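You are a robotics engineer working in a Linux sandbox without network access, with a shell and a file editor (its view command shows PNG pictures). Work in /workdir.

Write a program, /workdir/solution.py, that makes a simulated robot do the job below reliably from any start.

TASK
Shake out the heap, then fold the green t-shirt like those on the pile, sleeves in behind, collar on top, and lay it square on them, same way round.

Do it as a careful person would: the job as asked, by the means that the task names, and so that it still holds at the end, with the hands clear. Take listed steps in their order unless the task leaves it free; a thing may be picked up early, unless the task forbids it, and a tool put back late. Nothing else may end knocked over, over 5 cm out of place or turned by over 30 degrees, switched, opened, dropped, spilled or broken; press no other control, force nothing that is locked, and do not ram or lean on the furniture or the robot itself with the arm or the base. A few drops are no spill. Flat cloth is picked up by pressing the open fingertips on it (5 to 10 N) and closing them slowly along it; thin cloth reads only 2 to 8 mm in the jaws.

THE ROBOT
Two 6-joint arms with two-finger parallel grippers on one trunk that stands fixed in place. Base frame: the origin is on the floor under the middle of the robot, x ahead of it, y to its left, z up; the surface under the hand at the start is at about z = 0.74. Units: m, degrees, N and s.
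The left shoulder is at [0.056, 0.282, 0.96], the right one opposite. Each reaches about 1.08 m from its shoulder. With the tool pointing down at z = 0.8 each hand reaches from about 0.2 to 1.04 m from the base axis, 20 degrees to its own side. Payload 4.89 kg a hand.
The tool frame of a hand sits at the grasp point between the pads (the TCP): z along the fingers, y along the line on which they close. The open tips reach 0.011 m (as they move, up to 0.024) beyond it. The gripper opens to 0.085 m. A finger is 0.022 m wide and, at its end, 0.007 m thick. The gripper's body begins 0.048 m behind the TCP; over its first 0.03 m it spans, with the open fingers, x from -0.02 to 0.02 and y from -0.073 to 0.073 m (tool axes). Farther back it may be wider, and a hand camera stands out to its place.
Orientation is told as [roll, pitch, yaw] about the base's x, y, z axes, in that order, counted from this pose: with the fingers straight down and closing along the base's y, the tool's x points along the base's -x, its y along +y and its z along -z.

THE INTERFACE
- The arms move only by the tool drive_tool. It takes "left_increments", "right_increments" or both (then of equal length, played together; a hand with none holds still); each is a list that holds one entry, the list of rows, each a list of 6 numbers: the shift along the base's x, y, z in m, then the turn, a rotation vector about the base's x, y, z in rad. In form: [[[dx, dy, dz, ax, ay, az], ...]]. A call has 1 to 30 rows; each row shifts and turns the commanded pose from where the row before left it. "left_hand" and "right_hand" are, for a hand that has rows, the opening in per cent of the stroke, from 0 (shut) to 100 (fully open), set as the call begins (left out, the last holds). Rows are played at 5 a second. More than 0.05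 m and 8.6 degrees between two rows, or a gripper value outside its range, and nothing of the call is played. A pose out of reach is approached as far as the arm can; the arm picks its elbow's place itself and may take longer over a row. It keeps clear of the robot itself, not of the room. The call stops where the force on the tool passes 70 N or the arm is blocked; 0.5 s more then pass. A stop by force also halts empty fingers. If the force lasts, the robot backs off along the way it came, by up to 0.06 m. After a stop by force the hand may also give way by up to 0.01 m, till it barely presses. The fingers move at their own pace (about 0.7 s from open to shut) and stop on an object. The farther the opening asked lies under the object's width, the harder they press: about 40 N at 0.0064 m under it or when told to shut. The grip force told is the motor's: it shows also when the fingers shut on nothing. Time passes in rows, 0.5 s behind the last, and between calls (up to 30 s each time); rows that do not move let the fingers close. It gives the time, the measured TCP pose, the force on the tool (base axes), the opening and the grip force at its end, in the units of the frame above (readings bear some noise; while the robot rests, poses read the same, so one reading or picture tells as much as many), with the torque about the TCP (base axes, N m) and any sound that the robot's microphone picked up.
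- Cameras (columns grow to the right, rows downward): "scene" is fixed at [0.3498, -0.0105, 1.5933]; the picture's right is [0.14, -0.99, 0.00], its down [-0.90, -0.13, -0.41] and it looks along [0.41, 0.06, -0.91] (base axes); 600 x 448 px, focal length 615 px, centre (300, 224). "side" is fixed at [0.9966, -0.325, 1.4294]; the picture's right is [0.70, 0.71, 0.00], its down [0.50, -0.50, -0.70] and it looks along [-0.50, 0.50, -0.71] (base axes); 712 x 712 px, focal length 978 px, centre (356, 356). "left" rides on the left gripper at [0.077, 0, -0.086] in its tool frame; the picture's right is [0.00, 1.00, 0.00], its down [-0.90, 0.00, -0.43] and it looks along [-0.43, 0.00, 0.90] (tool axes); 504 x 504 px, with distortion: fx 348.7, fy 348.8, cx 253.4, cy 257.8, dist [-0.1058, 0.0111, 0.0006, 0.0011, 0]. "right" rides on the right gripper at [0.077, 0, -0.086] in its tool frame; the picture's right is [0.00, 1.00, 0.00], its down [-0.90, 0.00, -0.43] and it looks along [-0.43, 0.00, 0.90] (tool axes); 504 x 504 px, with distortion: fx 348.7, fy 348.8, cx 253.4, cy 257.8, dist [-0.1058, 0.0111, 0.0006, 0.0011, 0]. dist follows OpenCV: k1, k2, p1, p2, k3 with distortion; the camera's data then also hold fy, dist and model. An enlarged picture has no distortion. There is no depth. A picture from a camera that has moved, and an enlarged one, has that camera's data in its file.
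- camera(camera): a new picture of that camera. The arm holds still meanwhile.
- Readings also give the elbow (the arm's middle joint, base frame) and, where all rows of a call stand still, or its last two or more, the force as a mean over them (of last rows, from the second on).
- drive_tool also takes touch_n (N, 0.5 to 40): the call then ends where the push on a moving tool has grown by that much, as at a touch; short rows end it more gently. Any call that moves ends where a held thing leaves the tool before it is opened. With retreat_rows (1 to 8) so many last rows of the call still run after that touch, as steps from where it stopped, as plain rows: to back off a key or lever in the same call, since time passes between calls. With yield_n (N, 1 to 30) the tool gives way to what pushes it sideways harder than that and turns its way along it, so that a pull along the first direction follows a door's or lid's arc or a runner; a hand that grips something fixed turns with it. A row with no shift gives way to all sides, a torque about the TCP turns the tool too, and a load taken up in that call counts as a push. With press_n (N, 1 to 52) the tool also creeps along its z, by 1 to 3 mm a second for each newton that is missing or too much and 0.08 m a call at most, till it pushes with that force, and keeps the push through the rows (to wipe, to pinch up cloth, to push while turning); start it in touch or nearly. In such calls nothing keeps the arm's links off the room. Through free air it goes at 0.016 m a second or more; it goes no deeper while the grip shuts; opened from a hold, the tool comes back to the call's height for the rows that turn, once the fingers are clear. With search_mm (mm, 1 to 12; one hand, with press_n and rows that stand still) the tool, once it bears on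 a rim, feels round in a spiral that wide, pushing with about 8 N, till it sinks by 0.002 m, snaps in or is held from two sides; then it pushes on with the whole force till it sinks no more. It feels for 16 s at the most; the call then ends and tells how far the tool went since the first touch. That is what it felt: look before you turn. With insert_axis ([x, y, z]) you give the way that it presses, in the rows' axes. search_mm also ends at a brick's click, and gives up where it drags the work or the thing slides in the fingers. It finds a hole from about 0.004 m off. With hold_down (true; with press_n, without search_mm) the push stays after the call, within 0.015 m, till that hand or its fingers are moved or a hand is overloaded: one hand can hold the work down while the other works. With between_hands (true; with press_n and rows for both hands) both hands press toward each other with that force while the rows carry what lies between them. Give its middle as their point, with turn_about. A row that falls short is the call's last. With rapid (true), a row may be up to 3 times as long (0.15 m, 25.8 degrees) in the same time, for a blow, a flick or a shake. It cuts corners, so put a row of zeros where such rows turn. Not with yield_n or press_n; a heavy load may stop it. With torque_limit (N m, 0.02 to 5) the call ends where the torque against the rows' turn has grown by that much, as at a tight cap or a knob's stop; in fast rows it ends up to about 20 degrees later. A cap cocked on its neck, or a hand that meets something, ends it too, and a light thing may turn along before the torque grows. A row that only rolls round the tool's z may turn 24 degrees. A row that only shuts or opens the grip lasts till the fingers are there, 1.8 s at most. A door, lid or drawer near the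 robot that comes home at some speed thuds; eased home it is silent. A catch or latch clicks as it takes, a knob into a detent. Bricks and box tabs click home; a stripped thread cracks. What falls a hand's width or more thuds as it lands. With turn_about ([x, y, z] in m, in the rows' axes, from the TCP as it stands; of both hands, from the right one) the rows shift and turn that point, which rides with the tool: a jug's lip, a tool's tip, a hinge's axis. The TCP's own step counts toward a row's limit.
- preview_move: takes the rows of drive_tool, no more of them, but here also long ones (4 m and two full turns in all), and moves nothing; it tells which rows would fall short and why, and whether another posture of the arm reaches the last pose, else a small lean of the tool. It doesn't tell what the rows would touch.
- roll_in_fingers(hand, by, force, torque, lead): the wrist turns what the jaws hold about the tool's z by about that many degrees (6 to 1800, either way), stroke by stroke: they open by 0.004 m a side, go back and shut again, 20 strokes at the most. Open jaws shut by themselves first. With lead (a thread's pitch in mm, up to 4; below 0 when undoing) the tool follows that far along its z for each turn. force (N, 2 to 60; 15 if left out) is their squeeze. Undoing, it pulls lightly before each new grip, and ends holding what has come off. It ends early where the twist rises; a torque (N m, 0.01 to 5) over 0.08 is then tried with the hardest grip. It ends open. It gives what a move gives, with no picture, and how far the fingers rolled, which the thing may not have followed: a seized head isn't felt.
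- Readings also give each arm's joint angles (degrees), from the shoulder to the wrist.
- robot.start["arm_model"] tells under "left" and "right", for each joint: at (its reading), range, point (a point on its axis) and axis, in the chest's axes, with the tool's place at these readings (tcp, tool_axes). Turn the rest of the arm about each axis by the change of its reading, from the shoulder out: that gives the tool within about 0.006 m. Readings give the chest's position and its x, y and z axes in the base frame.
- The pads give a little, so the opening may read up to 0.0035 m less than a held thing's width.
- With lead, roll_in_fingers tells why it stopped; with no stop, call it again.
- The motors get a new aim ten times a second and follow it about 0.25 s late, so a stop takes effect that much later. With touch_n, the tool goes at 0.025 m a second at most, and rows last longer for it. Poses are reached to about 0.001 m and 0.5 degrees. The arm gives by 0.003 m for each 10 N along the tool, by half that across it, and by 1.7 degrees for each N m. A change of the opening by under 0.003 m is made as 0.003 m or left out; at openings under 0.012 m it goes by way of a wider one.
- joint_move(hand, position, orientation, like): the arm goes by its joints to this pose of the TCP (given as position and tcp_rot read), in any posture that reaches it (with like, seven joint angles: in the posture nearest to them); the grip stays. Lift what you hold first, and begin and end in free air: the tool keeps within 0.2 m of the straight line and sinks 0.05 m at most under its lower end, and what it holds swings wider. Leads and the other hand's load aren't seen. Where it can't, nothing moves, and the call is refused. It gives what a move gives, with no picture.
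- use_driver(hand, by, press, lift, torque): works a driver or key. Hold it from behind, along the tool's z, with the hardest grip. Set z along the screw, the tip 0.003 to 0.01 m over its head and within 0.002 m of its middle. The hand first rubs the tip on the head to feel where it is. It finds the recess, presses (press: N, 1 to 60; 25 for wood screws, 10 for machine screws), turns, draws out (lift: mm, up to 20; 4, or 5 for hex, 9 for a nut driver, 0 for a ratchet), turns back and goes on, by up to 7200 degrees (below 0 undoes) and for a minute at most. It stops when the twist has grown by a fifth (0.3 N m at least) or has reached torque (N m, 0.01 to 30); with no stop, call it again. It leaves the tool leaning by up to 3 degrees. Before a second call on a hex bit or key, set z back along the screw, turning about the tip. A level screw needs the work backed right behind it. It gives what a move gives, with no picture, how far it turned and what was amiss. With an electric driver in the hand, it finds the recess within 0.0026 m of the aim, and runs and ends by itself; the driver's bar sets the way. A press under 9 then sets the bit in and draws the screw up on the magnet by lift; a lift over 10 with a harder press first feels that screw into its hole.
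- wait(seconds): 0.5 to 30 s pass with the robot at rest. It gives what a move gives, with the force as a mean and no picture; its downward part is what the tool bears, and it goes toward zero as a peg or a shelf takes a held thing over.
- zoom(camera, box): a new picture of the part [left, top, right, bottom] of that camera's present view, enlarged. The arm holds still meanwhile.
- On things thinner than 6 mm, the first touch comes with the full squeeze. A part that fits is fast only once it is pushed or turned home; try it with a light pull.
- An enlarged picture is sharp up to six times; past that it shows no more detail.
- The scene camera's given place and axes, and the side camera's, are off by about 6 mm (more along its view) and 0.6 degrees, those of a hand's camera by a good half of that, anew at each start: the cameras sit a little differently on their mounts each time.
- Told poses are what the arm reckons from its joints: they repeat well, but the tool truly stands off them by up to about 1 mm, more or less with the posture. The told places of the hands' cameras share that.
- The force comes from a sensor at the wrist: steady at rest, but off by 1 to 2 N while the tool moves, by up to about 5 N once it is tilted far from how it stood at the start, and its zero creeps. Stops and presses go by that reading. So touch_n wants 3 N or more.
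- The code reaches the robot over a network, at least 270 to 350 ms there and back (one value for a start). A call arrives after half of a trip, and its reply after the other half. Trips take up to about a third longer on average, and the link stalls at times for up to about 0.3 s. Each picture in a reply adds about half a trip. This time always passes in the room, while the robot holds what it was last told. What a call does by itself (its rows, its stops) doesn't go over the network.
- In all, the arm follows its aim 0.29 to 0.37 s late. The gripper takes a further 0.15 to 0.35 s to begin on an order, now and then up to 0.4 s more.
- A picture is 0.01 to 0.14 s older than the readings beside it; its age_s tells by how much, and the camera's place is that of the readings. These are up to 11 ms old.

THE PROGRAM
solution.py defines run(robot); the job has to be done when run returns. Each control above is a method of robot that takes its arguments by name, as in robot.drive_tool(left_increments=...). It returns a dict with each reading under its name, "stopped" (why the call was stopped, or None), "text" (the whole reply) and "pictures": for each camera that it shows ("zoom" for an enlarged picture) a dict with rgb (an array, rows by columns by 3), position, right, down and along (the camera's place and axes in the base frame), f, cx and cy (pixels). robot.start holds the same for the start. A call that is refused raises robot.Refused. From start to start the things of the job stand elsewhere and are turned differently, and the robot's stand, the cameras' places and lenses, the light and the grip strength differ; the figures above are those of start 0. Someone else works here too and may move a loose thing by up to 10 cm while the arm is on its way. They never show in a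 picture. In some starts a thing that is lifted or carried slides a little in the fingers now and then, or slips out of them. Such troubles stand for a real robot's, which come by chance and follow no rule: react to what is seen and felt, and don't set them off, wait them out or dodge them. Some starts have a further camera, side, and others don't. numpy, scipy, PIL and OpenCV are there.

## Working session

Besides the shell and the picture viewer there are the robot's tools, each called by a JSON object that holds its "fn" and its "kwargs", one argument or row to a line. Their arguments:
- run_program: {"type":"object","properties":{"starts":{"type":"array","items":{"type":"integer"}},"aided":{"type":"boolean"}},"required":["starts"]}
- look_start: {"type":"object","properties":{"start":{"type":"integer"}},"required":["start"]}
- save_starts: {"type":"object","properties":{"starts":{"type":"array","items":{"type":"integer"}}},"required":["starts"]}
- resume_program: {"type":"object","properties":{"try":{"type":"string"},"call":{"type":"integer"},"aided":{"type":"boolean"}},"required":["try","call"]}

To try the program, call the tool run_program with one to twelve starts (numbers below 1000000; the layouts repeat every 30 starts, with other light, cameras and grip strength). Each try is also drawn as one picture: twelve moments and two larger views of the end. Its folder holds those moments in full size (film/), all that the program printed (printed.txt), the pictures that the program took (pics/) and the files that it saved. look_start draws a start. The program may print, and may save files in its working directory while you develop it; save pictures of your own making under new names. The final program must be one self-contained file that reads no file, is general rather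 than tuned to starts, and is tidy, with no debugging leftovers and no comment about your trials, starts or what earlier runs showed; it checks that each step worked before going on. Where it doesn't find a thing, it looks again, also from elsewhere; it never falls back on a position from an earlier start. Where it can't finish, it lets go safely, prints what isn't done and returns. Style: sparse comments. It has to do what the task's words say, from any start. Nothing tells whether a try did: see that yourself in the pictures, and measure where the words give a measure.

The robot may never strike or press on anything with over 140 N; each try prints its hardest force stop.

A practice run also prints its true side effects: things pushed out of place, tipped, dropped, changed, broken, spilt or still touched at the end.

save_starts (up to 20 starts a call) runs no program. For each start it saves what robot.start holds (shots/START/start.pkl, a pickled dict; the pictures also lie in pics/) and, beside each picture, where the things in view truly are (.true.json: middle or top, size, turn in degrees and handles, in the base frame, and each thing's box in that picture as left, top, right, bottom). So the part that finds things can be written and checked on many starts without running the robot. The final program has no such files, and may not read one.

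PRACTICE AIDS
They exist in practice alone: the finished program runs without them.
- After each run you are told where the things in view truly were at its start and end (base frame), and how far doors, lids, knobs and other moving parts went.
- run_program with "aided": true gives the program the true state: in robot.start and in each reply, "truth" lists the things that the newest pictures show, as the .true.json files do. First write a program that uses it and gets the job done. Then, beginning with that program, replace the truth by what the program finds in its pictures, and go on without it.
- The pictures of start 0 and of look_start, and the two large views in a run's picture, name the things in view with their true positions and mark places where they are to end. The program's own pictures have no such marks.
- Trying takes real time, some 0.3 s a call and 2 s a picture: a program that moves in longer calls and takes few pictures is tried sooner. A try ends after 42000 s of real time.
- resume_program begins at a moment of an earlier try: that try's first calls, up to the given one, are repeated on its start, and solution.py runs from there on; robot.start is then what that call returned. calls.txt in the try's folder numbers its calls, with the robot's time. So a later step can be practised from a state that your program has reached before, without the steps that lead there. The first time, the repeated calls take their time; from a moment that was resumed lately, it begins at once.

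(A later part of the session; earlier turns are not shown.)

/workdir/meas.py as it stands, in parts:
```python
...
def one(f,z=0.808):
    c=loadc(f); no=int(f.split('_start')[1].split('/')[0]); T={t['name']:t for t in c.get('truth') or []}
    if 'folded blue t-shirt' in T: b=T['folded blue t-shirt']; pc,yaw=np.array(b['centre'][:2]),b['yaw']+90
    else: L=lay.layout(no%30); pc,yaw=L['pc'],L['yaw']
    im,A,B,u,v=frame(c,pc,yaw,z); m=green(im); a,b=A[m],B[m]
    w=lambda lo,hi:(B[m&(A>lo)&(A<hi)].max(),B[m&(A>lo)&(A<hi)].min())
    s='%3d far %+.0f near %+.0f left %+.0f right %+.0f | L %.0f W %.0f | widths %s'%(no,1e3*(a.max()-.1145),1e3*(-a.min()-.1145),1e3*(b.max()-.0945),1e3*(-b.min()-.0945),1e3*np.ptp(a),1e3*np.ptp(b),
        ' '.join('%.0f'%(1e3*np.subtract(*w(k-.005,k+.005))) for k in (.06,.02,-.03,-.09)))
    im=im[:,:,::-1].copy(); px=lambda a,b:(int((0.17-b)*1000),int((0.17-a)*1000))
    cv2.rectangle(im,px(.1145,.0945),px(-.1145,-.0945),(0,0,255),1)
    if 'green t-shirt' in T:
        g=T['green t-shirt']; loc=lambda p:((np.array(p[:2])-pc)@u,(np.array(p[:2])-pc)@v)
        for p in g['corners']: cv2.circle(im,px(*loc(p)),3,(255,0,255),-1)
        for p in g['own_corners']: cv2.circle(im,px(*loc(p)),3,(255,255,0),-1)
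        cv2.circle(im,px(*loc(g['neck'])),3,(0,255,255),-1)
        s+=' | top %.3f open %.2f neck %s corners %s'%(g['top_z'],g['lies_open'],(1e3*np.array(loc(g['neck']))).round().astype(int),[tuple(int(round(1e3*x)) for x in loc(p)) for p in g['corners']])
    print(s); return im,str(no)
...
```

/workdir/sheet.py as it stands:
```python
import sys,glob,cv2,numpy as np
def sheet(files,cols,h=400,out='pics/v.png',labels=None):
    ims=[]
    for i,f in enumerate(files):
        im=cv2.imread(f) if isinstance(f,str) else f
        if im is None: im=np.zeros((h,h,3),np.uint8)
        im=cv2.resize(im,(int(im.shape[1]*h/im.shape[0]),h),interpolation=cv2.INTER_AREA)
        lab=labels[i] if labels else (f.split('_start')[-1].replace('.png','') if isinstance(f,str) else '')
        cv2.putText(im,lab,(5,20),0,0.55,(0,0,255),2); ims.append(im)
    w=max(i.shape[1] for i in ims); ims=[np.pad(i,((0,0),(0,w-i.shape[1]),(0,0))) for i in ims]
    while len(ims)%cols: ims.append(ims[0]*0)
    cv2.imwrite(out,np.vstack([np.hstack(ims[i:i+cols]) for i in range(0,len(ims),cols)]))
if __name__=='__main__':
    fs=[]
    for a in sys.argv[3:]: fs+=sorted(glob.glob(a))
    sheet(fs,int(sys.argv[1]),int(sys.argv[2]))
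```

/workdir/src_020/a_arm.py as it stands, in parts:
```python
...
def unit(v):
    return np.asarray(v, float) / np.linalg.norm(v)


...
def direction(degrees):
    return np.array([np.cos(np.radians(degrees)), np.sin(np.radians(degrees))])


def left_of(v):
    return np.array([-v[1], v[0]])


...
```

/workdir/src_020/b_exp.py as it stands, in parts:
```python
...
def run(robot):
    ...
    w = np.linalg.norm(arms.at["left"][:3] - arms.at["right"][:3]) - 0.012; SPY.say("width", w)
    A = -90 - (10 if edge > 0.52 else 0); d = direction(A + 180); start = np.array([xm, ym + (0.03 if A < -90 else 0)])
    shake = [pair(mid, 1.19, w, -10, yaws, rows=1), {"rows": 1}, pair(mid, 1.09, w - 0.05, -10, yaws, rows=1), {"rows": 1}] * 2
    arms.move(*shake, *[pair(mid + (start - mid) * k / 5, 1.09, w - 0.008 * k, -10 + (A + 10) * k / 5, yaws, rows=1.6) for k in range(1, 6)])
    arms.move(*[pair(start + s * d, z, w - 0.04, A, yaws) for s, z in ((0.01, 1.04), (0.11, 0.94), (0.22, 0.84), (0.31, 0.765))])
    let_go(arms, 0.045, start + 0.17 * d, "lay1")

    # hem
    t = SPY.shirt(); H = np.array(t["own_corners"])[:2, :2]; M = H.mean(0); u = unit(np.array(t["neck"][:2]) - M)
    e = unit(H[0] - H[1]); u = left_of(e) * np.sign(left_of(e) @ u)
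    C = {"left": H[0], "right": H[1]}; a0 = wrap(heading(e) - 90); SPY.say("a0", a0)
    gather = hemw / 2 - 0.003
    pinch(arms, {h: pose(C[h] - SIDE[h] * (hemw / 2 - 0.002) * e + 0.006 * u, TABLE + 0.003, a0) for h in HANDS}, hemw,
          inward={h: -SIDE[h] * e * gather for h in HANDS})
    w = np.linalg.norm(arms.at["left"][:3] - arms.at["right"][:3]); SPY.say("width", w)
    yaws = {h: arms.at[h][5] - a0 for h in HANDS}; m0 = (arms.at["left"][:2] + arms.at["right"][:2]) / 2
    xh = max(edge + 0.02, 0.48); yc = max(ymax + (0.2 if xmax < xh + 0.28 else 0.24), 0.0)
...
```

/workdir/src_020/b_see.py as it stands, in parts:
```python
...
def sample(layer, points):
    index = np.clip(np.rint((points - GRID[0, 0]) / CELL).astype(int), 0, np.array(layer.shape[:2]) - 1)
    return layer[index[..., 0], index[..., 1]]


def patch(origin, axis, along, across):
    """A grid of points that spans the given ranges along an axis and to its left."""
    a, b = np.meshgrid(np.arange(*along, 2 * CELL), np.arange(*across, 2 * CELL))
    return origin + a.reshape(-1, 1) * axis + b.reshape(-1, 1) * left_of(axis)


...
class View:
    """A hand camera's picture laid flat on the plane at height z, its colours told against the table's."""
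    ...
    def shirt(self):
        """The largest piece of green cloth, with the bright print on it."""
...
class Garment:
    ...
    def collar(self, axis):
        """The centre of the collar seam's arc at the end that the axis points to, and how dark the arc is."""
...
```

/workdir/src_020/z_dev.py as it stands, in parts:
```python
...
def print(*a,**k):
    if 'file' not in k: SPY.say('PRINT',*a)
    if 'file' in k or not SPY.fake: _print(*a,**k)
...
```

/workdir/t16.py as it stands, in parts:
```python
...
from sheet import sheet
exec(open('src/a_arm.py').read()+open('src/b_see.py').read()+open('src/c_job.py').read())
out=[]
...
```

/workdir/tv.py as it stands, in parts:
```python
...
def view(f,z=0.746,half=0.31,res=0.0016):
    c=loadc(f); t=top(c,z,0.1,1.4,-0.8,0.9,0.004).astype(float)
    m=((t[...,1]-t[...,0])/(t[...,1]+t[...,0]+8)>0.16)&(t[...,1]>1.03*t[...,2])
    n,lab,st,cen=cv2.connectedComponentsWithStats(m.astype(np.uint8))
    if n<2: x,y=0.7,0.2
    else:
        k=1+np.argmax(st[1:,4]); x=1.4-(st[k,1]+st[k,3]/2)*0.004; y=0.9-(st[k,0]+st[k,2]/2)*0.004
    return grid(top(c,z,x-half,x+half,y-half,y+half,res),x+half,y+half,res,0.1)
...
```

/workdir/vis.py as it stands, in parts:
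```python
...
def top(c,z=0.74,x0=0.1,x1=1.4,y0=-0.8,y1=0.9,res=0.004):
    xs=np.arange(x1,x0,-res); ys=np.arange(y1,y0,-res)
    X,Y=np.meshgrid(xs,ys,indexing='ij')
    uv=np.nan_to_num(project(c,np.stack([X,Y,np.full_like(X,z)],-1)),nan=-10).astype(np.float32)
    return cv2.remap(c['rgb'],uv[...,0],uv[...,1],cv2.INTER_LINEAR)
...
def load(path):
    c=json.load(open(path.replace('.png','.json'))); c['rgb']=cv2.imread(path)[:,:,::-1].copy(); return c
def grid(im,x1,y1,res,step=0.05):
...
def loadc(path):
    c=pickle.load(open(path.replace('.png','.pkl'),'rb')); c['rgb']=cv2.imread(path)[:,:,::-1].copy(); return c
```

View /workdir/pics/v.png

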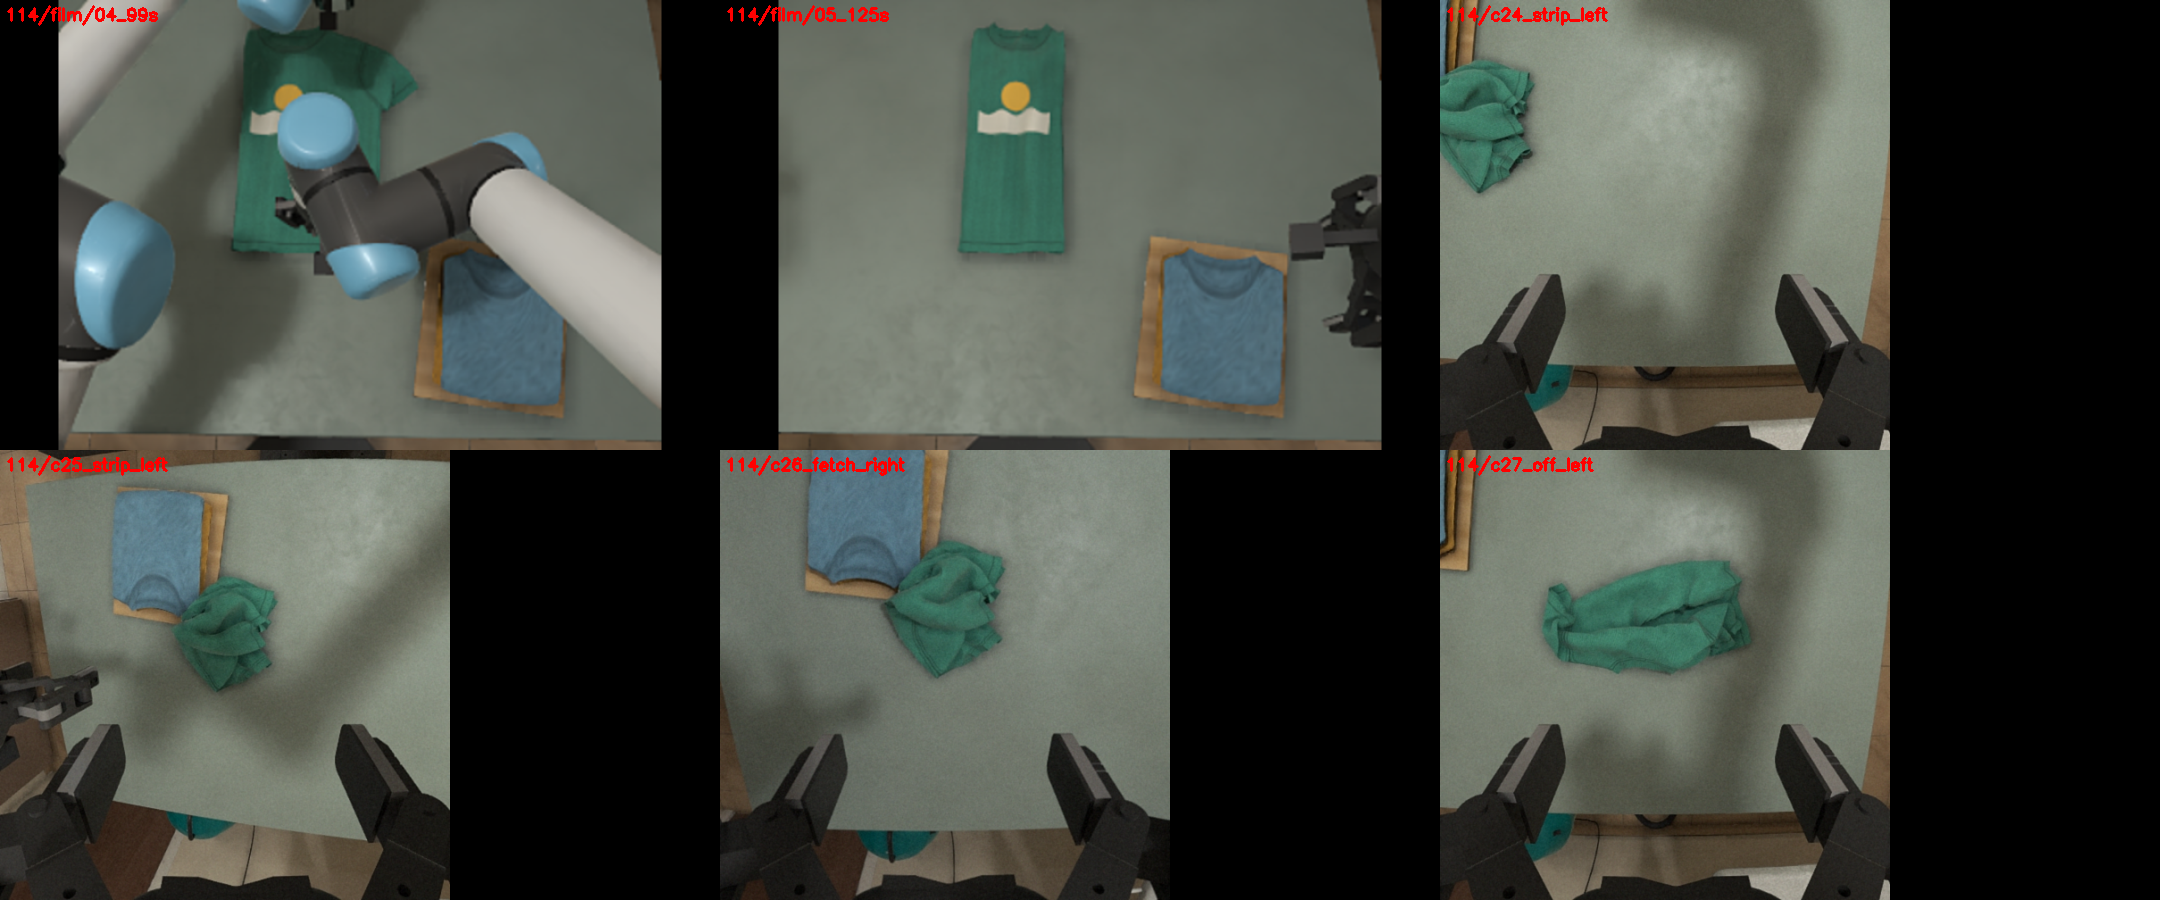

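```bash
cd /workdir && cat > t18.py <<'EOF'
"""t18.py RUN_startN... : top views of every look at the shirt"""
import sys,glob,re,cv2,numpy as np
from vis import *
from sheet import sheet
ims,lab=[],[]
for d in sys.argv[2:]:
    for f in sorted(glob.glob(f'runs/{d}/c*_left.png')):
        if not re.search('_(lay|flat|mishap|off|half|strip)_',f): continue
        im=grid(top(loadc(f),0.746,0.35,1.2,-0.3,0.65,0.003),1.2,0.65,0.003,0.2); ims.append(im); lab.append(d.split('start')[1]+'/'+f.rsplit('/',1)[1][:-9])
sheet(ims,int(sys.argv[1]),250,labels=lab)
EOF
OMP_NUM_THREADS=1 python3 t18.py 6 021_start94 021_start103
```

```text
(no output)
```

View /workdir/pics/v.png

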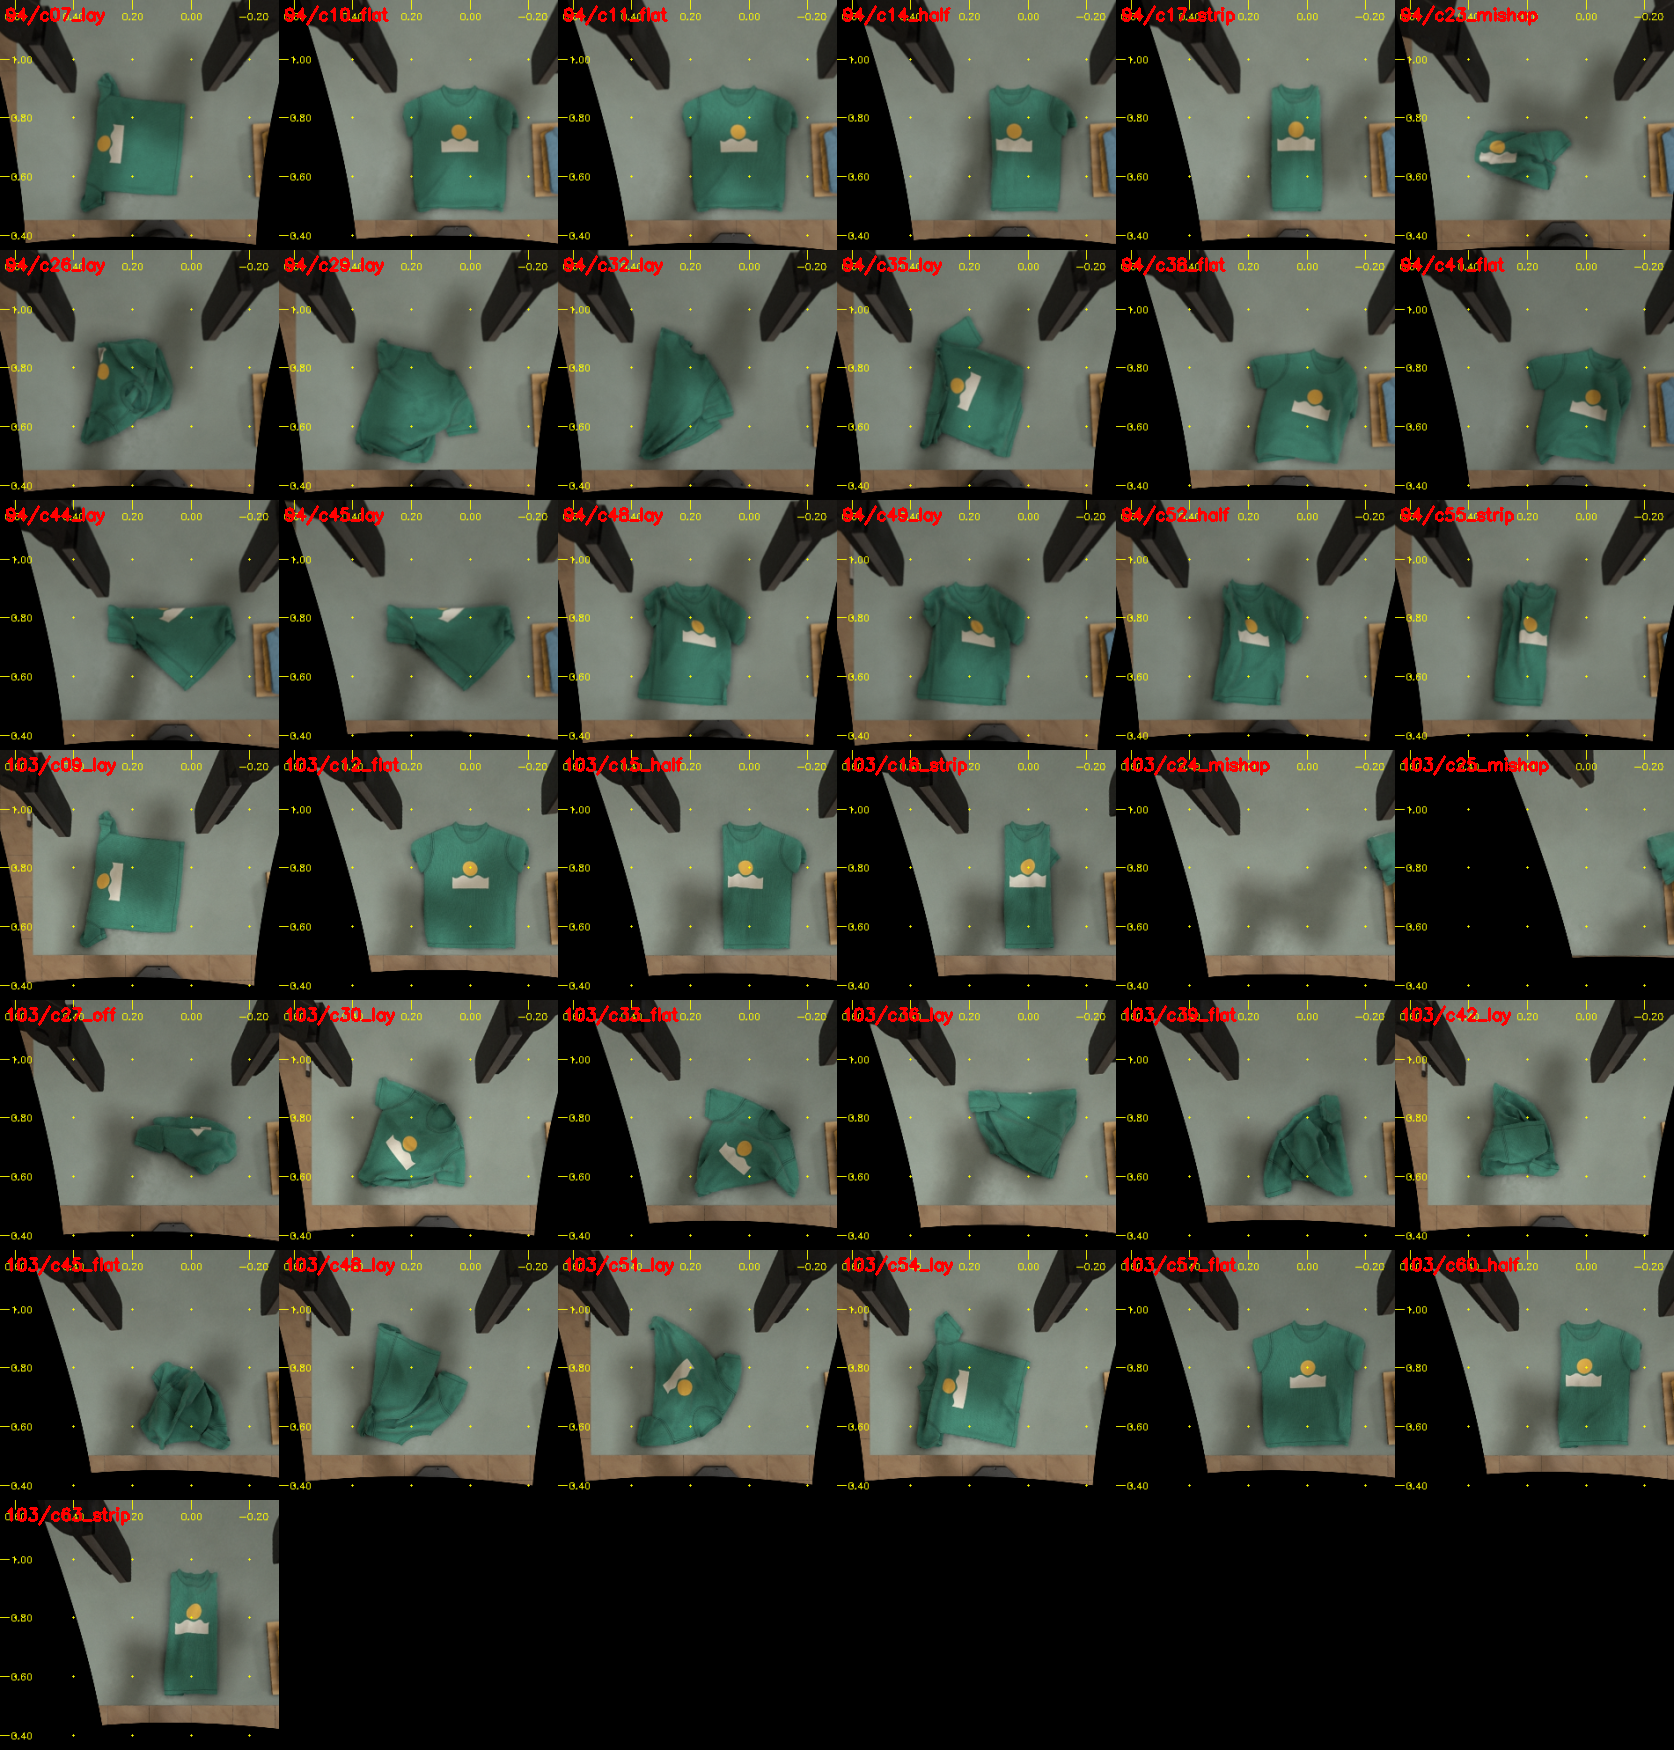

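```bash
cd /workdir && OMP_NUM_THREADS=1 python3 t18.py 7 021_start101 021_start108
```

```text
(no output)
```

View /workdir/pics/v.png

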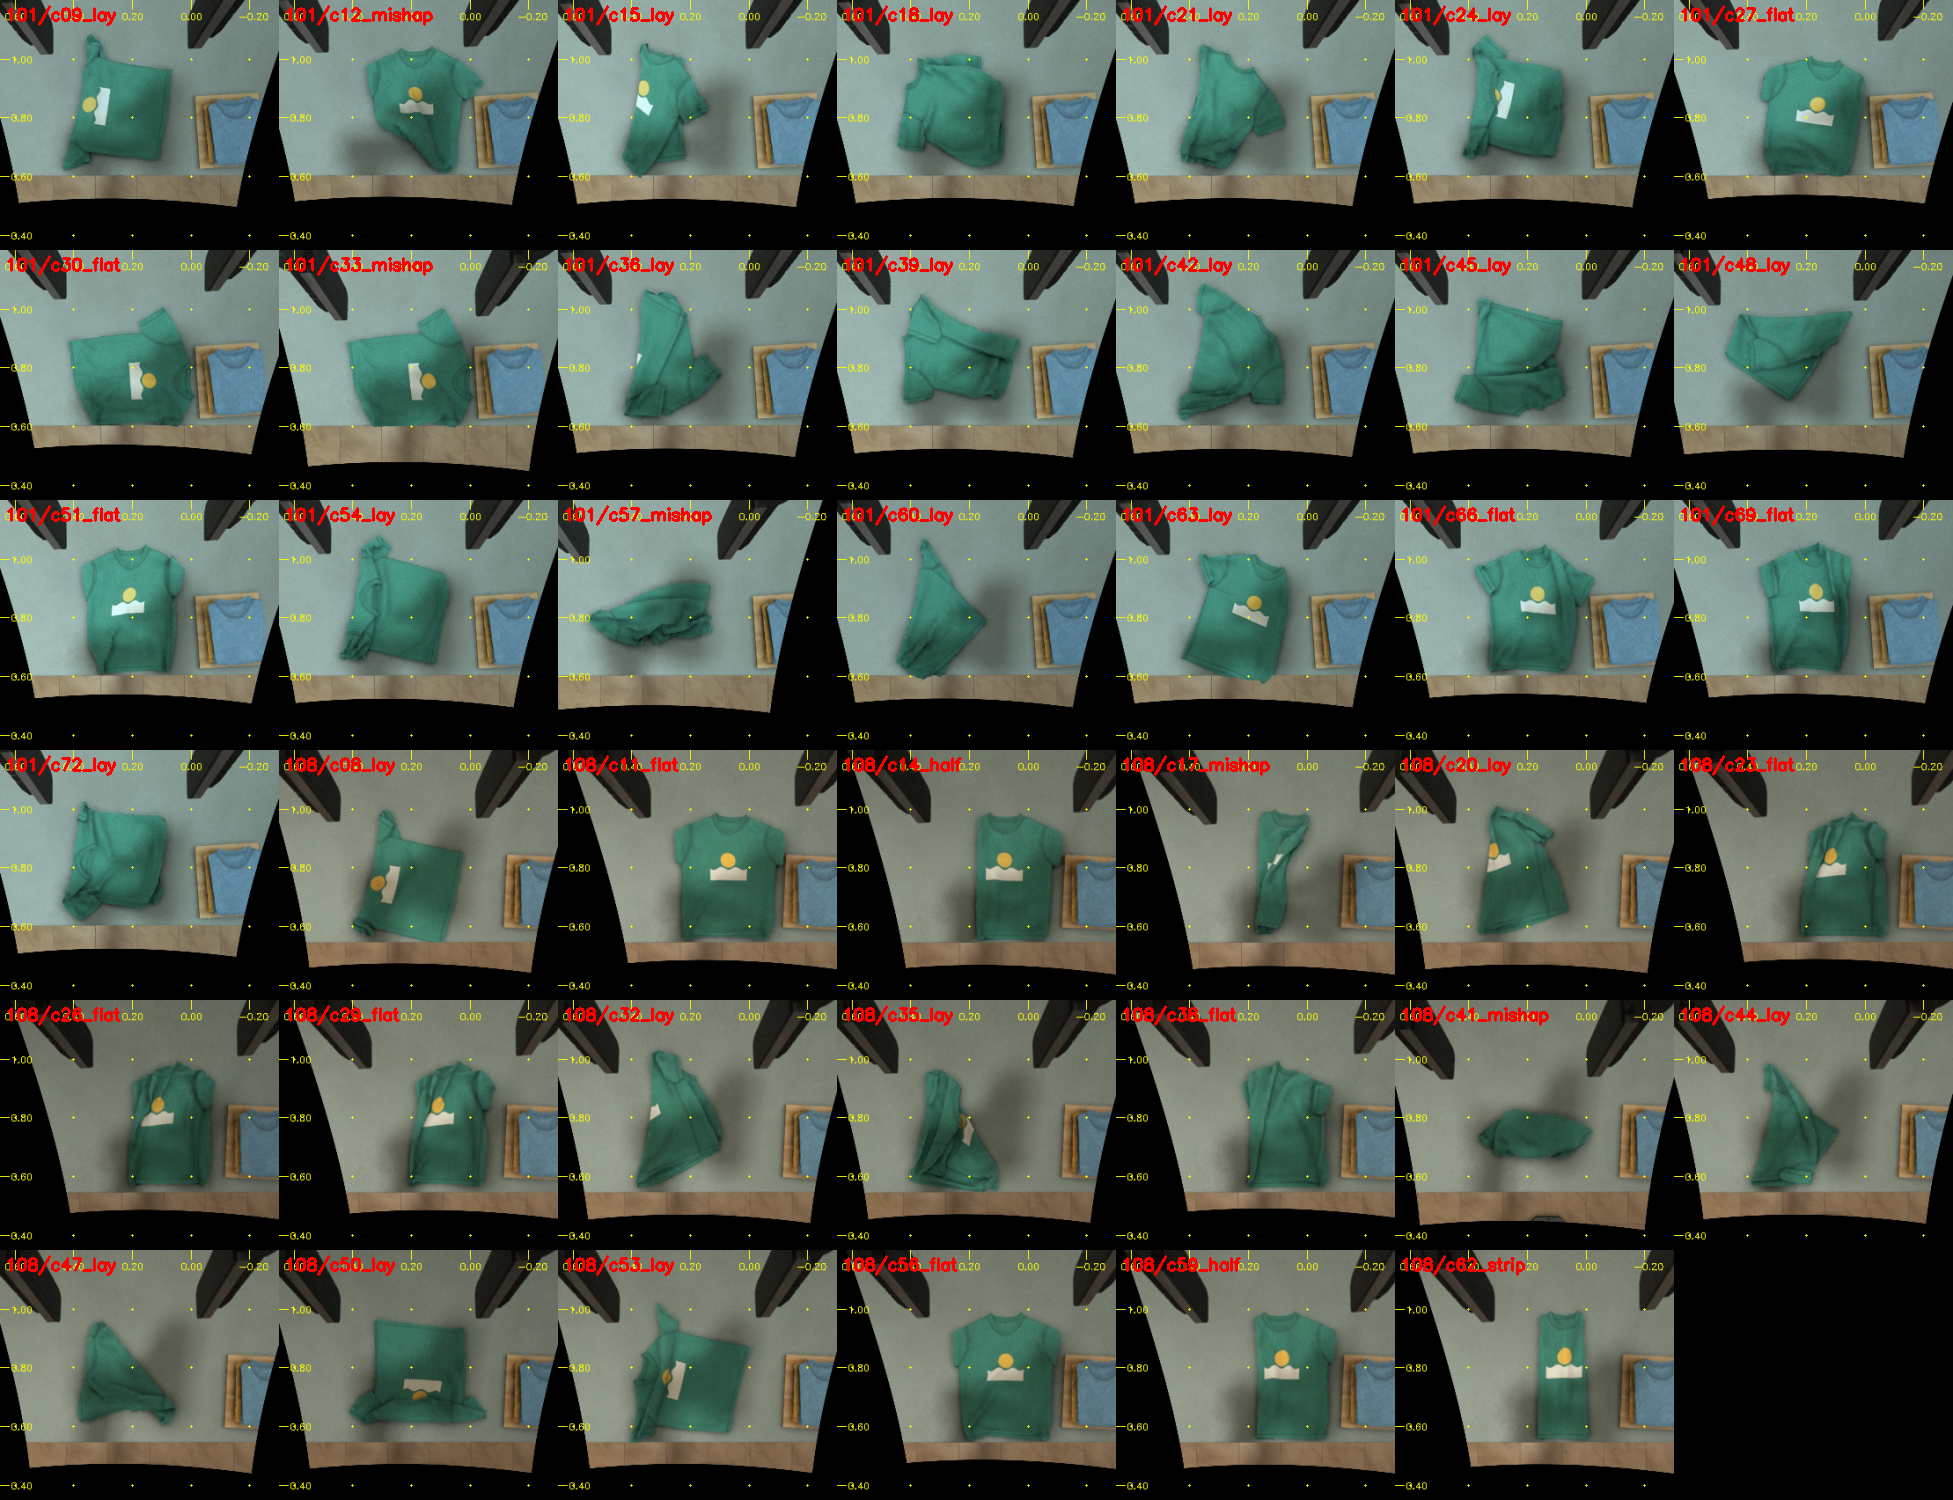

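```bash
cd /workdir && cat > t19.py <<'EOF'
"""hem statistics on recorded looks"""
import glob,re,numpy as np,cv2,sys,pickle
from vis import loadc
exec(open('src/a_arm.py').read()+open('src/b_see.py').read()+open('src/c_job.py').read())
out=[]
for f in sorted(sum([glob.glob('runs/%s_*/c*_left.png'%g) for g in sys.argv[1:]],[])):
    if not re.search('_(lay|flat|mishap|off)_',f): continue
    c=loadc(f); T=[t for t in c.get('truth') or [] if 'green' in t['name']]
    g=View(c,0.746).shirt()
    if g is None or not g.whole or not T: continue
    own=np.array(T[0]['own_corners'])[:,:2]; neck=np.array(T[0]['neck'][:2])
    hem=g.hem(); row=dict(f=f[5:-9],own=own,neck=neck,hem=hem,up=g.face_up,area=g.area,open=T[0]['lies_open'])
    best=[]
    for a in range(0,360,10):
        try: p,d=g.collar(direction(a)); best.append((d,a,p))
        except Exception: pass
    row['collars']=best
    if hem is not None:
        row['err']=min(np.linalg.norm(hem-own[:2],axis=1).max(),np.linalg.norm(hem-own[1::-1],axis=1).max())
        half=np.linalg.norm(hem[0]-hem[1])/2; middle,axis=hem.mean(0),-left_of(unit(hem[0]-hem[1]))
        body = patch(middle, axis, (0.015, 0.19), (0.02 - half, half - 0.02))
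        around = (((-0.04, -0.02), (-half, half)), ((0, 0.15), (half + 0.035, half + 0.05)),((0, 0.15), (-half - 0.05, -half - 0.035)))
        row['fit']=sample(g.mask, body).mean() - max(sample(g.mask, patch(middle, axis, *a)).mean() for a in around)
        row['w']=2*half
        inner,light=1.0*ndi.binary_erosion(g.cloth,iterations=4),g.view.light
        ar=ndi.gaussian_filter(light*inner,4)/(ndi.gaussian_filter(inner,4)+1e-6)
        dark=inner*(light<ar-0.1)
        row['cr']=sample(dark,patch(middle, axis, (0.035, 0.19), (0.02 - half, half - 0.02))).mean()
        seams=np.clip(ndi.gaussian_filter(light*inner,3)/(ndi.gaussian_filter(inner,3)+1e-6)-ndi.gaussian_filter(light,0.7),-.04,.04)*inner
        t=np.linspace(-0.8,0.8,60)[:,None]*half*left_of(axis)
        row['stitch']=max(sample(seams,middle+a*axis+t+s*np.linspace(-1,1,60)[:,None]*axis).mean() for a in np.arange(0.006,0.036,0.002) for s in (-.004,0,.004))
    out.append(row)
pickle.dump(out,open('t19.pkl','wb'))
EOF
time OMP_NUM_THREADS=1 python3 t19.py 013 014 015 016 021 && python3 - <<'EOF'
import pickle,numpy as np
R=pickle.load(open('/workdir/t19.pkl','rb')); H=[r for r in R if r['hem'] is not None]
print(len(R),len(H))
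good=[r for r in H if r['err']<0.02]
for k in ('w','fit','cr','stitch'): print(k,np.percentile([r[k] for r in good],[0,2,10,50,90,98,100]).round(3))
for r in sorted(H,key=lambda r:-r['err']):
    if r['err']>0.013 or r['w']<0.3: print('%-26s err %3.0f w %3.0f fit %.2f cr %.3f st %.3f up %d open %.2f'%(r['f'],1e3*r['err'],1e3*r['w'],r['fit'],r['cr'],r['stitch'],r['up'],r['open']))
EOF
```

```text
282 221
w [0.268 0.274 0.284 0.303 0.314 0.318 0.32 ]
fit [0.963 0.998 1.    1.    1.    1.    1.   ]
cr [0.    0.    0.    0.    0.007 0.018 0.034]
stitch [0.002 0.006 0.016 0.033 0.037 0.039 0.04 ]
021_start94/c29_lay        err 362 w 363 fit 1.00 cr 0.005 st 0.004 up 0 open 0.75
014_start15/c28_lay        err 348 w 346 fit 0.92 cr 0.009 st 0.004 up 0 open 0.71
021_start110/c18_mishap    err 347 w 349 fit 0.98 cr 0.017 st 0.004 up 1 open 0.57
016_start78/c34_lay        err 342 w 340 fit 0.92 cr 0.004 st 0.005 up 1 open 0.77
021_start101/c33_mishap    err 339 w 347 fit 0.95 cr 0.002 st 0.004 up 1 open 0.85
021_start94/c41_flat       err 332 w 346 fit 0.97 cr 0.001 st 0.007 up 1 open 0.71
021_start101/c27_flat      err 305 w 334 fit 0.96 cr 0.002 st 0.014 up 1 open 0.80
016_start66/c43_lay        err 305 w 329 fit 1.00 cr 0.017 st 0.007 up 1 open 0.71
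021_start101/c18_lay       err 293 w 348 fit 0.91 cr 0.011 st 0.007 up 0 open 0.72
021_start103/c45_flat      err 292 w 270 fit 0.93 cr 0.098 st 0.003 up 0 open 0.42
013_start2/c33_lay         err 282 w 341 fit 0.93 cr 0.061 st 0.010 up 0 open 0.52
021_start103/c42_lay       err 244 w 260 fit 0.93 cr 0.073 st 0.018 up 0 open 0.39
021_start103/c33_flat      err 219 w 360 fit 0.94 cr 0.007 st 0.004 up 1 open 0.63
021_start103/c30_lay       err 174 w 341 fit 0.98 cr 0.007 st 0.019 up 1 open 0.67
021_start103/c39_flat      err 146 w 292 fit 0.91 cr 0.079 st 0.002 up 0 open 0.48
021_start103/c36_lay       err 138 w 309 fit 0.92 cr 0.018 st 0.006 up 0 open 0.53
013_start2/c39_lay         err 137 w 270 fit 0.93 cr 0.036 st 0.034 up 0 open 0.44
021_start108/c35_lay       err  71 w 300 fit 0.91 cr 0.082 st 0.005 up 1 open 0.51
021_start94/c35_lay        err  68 w 305 fit 0.99 cr 0.000 st 0.003 up 1 open 0.74
021_start108/c20_lay       err  67 w 309 fit 0.93 cr 0.002 st 0.035 up 1 open 0.61
021_start94/c38_flat       err  61 w 267 fit 0.98 cr 0.000 st 0.017 up 1 open 0.76
021_start108/c26_flat      err  61 w 252 fit 1.00 cr 0.009 st 0.029 up 1 open 0.69
021_start108/c23_flat      err  60 w 278 fit 1.00 cr 0.019 st 0.038 up 1 open 0.70
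013_start2/c45_lay         err  52 w 309 fit 1.00 cr 0.000 st 0.008 up 0 open 0.67
021_start101/c66_flat      err  51 w 248 fit 0.94 cr 0.001 st 0.028 up 1 open 0.83
021_start108/c38_flat      err  51 w 255 fit 1.00 cr 0.031 st 0.038 up 0 open 0.69
021_start101/c45_lay       err  49 w 292 fit 0.97 cr 0.020 st 0.022 up 0 open 0.71
021_start101/c48_lay       err  47 w 270 fit 0.96 cr 0.034 st 0.014 up 0 open 0.52
021_start94/c49_lay        err  39 w 299 fit 0.99 cr 0.002 st 0.035 up 1 open 0.79
021_start101/c30_flat      err  37 w 293 fit 0.99 cr 0.000 st 0.008 up 1 open 0.84
021_start101/c24_lay       err  34 w 287 fit 1.00 cr 0.000 st 0.011 up 1 open 0.68
021_start101/c54_lay       err  31 w 302 fit 1.00 cr 0.000 st 0.011 up 0 open 0.74
016_start66/c31_lay        err  28 w 298 fit 0.98 cr 0.003 st 0.028 up 1 open 0.71
013_start2/c60_flat        err  23 w 292 fit 1.00 cr 0.000 st 0.019 up 1 open 0.89
013_start3/c09_lay         err  23 w 292 fit 1.00 cr 0.008 st 0.031 up 0 open 0.64
021_start114/c33_lay       err  21 w 268 fit 1.00 cr 0.001 st 0.039 up 1 open 0.86
021_start101/c72_lay       err  19 w 285 fit 1.00 cr 0.002 st 0.015 up 0 open 0.68
021_start108/c53_lay       err  17 w 291 fit 1.00 cr 0.000 st 0.030 up 1 open 0.77
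013_start7/c11_flat        err  17 w 299 fit 1.00 cr 0.000 st 0.033 up 1 open 0.89
021_start108/c56_flat      err  16 w 274 fit 1.00 cr 0.003 st 0.016 up 1 open 0.88
021_start93/c12_lay        err  16 w 290 fit 1.00 cr 0.006 st 0.005 up 0 open 0.71
021_start108/c08_lay       err  16 w 307 fit 1.00 cr 0.000 st 0.034 up 1 open 0.69
013_start19/c12_flat       err  14 w 294 fit 1.00 cr 0.000 st 0.037 up 1 open 0.89
016_start78/c45_lay        err  14 w 270 fit 0.99 cr 0.001 st 0.002 up 0 open 0.82
013_start2/c57_lay         err  14 w 312 fit 1.00 cr 0.000 st 0.008 up 1 open 0.74
014_start29/c07_lay        err  14 w 303 fit 1.00 cr 0.000 st 0.030 up 1 open 0.67
016_start66/c54_flat       err  13 w 298 fit 1.00 cr 0.000 st 0.038 up 1 open 0.89
013_start26/c13_flat       err  13 w 274 fit 1.00 cr 0.000 st 0.011 up 1 open 0.87
016_start77/c14_flat       err  13 w 287 fit 1.00 cr 0.003 st 0.040 up 1 open 0.87
021_start93/c18_flat       err  13 w 282 fit 1.00 cr 0.001 st 0.034 up 1 open 0.92
016_start66/c46_flat       err  12 w 295 fit 1.00 cr 0.022 st 0.012 up 1 open 0.86
021_start108/c50_lay       err  12 w 297 fit 1.00 cr 0.000 st 0.031 up 1 open 0.77
021_start101/c63_lay       err  11 w 294 fit 1.00 cr 0.000 st 0.021 up 1 open 0.80
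021_start108/c11_flat      err  11 w 284 fit 1.00 cr 0.000 st 0.016 up 1 open 0.90
015_start53/c12_flat       err  11 w 294 fit 1.00 cr 0.000 st 0.033 up 1 open 0.91
014_start18/c11_flat       err  11 w 274 fit 1.00 cr 0.000 st 0.025 up 1 open 0.89
013_start16/c12_flat       err  10 w 292 fit 1.00 cr 0.000 st 0.031 up 1 open 0.92
014_start29/c10_flat       err  10 w 279 fit 1.00 cr 0.000 st 0.014 up 1 open 0.92
015_start33/c16_flat       err  10 w 269 fit 1.00 cr 0.000 st 0.035 up 1 open 0.88
013_start4/c10_flat        err   9 w 293 fit 1.00 cr 0.000 st 0.019 up 1 open 0.88
016_start73/c11_flat       err   9 w 282 fit 1.00 cr 0.000 st 0.027 up 1 open 0.93
015_start31/c15_flat       err   9 w 286 fit 1.00 cr 0.001 st 0.034 up 1 open 0.91
013_start2/c54_lay         err   9 w 294 fit 1.00 cr 0.001 st 0.022 up 0 open 0.70
015_start49/c13_flat       err   9 w 293 fit 1.00 cr 0.000 st 0.029 up 1 open 0.91
014_start26/c13_flat       err   9 w 276 fit 1.00 cr 0.000 st 0.025 up 1 open 0.87
014_start5/c12_flat        err   9 w 295 fit 1.00 cr 0.000 st 0.032 up 1 open 0.89
015_start31/c09_lay        err   9 w 298 fit 1.00 cr 0.012 st 0.035 up 0 open 0.66
014_start4/c10_flat        err   9 w 298 fit 1.00 cr 0.000 st 0.016 up 1 open 0.89
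013_start15/c10_flat       err   8 w 278 fit 1.00 cr 0.000 st 0.026 up 1 open 0.92
015_start52/c13_flat       err   8 w 287 fit 1.00 cr 0.000 st 0.021 up 1 open 0.90
015_start40/c14_flat       err   8 w 291 fit 1.00 cr 0.000 st 0.024 up 1 open 0.89
016_start78/c27_lay        err   8 w 274 fit 0.96 cr 0.034 st 0.020 up 0 open 0.67
021_start114/c12_flat      err   8 w 289 fit 1.00 cr 0.000 st 0.033 up 1 open 0.90
021_start111/c15_flat      err   8 w 297 fit 1.00 cr 0.002 st 0.032 up 1 open 0.90
014_start15/c35_lay        err   8 w 279 fit 0.99 cr 0.000 st 0.005 up 0 open 0.87
016_start66/c13_flat       err   8 w 295 fit 1.00 cr 0.000 st 0.030 up 1 open 0.90
013_start28/c12_flat       err   8 w 284 fit 1.00 cr 0.000 st 0.037 up 1 open 0.91
021_start114/c39_flat      err   8 w 287 fit 1.00 cr 0.000 st 0.035 up 1 open 0.90
021_start118/c13_flat      err   7 w 295 fit 1.00 cr 0.000 st 0.033 up 1 open 0.89
021_start106/c27_lay       err   7 w 290 fit 1.00 cr 0.007 st 0.029 up 1 open 0.55
014_start15/c10_flat       err   7 w 283 fit 1.00 cr 0.000 st 0.023 up 1 open 0.90
021_start106/c24_lay       err   7 w 295 fit 1.00 cr 0.005 st 0.027 up 1 open 0.84
016_start69/c21_flat       err   7 w 291 fit 1.00 cr 0.000 st 0.026 up 1 open 0.91
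016_start64/c11_flat       err   7 w 288 fit 1.00 cr 0.000 st 0.028 up 1 open 0.89
021_start103/c12_flat      err   7 w 292 fit 1.00 cr 0.000 st 0.037 up 1 open 0.92
015_start42/c10_flat       err   7 w 284 fit 1.00 cr 0.000 st 0.015 up 1 open 0.90
014_start23/c12_flat       err   6 w 292 fit 1.00 cr 0.000 st 0.028 up 1 open 0.90
015_start50/c15_flat       err   6 w 285 fit 1.00 cr 0.000 st 0.007 up 1 open 0.88
013_start20/c15_flat       err   6 w 295 fit 1.00 cr 0.000 st 0.032 up 1 open 0.90
014_start15/c55_flat       err   6 w 287 fit 1.00 cr 0.000 st 0.037 up 1 open 0.94
013_start3/c16_flat        err   6 w 288 fit 1.00 cr 0.000 st 0.014 up 1 open 0.90
016_start62/c16_flat       err   6 w 298 fit 1.00 cr 0.000 st 0.022 up 1 open 0.90
021_start119/c10_flat      err   6 w 278 fit 1.00 cr 0.000 st 0.017 up 1 open 0.89
014_start27/c10_flat       err   6 w 283 fit 1.00 cr 0.000 st 0.035 up 1 open 0.89
021_start103/c57_flat      err   6 w 277 fit 1.00 cr 0.010 st 0.029 up 1 open 0.88
021_start110/c27_flat      err   6 w 293 fit 1.00 cr 0.000 st 0.034 up 1 open 0.93
015_start44/c10_flat       err   5 w 297 fit 1.00 cr 0.000 st 0.033 up 1 open 0.90
015_start54/c13_flat       err   5 w 297 fit 1.00 cr 0.000 st 0.036 up 1 open 0.91
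016_start78/c12_flat       err   5 w 299 fit 1.00 cr 0.000 st 0.039 up 1 open 0.91
013_start9/c10_flat        err   5 w 292 fit 1.00 cr 0.000 st 0.032 up 1 open 0.89
021_start106/c15_lay       err   5 w 299 fit 1.00 cr 0.000 st 0.021 up 1 open 0.85
021_start110/c15_flat      err   5 w 296 fit 1.00 cr 0.000 st 0.021 up 1 open 0.92
016_start60/c14_flat       err   5 w 286 fit 1.00 cr 0.000 st 0.033 up 1 open 0.91
016_start67/c11_flat       err   5 w 296 fit 1.00 cr 0.000 st 0.017 up 1 open 0.89
014_start11/c12_flat       err   5 w 287 fit 1.00 cr 0.000 st 0.035 up 1 open 0.91
016_start81/c16_flat       err   5 w 295 fit 1.00 cr 0.000 st 0.040 up 1 open 0.92
014_start13/c12_flat       err   5 w 283 fit 1.00 cr 0.000 st 0.034 up 1 open 0.92
014_start25/c11_flat       err   4 w 287 fit 1.00 cr 0.000 st 0.036 up 1 open 0.90
021_start103/c54_lay       err   4 w 294 fit 1.00 cr 0.002 st 0.019 up 1 open 0.80
016_start71/c12_flat       err   4 w 284 fit 1.00 cr 0.000 st 0.034 up 1 open 0.91
021_start94/c11_flat       err   4 w 287 fit 1.00 cr 0.000 st 0.017 up 1 open 0.89
021_start106/c30_flat      err   4 w 268 fit 1.00 cr 0.000 st 0.028 up 1 open 0.89
013_start6/c13_flat        err   3 w 284 fit 1.00 cr 0.000 st 0.013 up 1 open 0.90
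015_start35/c12_flat       err   3 w 296 fit 1.00 cr 0.000 st 0.020 up 1 open 0.89
013_start2/c21_flat        err   3 w 297 fit 1.00 cr 0.000 st 0.036 up 1 open 0.89
016_start76/c12_flat       err   2 w 291 fit 1.00 cr 0.000 st 0.039 up 1 open 0.92
016_start62/c08_lay        err   2 w 299 fit 1.00 cr 0.008 st 0.033 up 0 open 0.67
real	3m29.437s
user	3m26.571s
sys	0m2.216s
```

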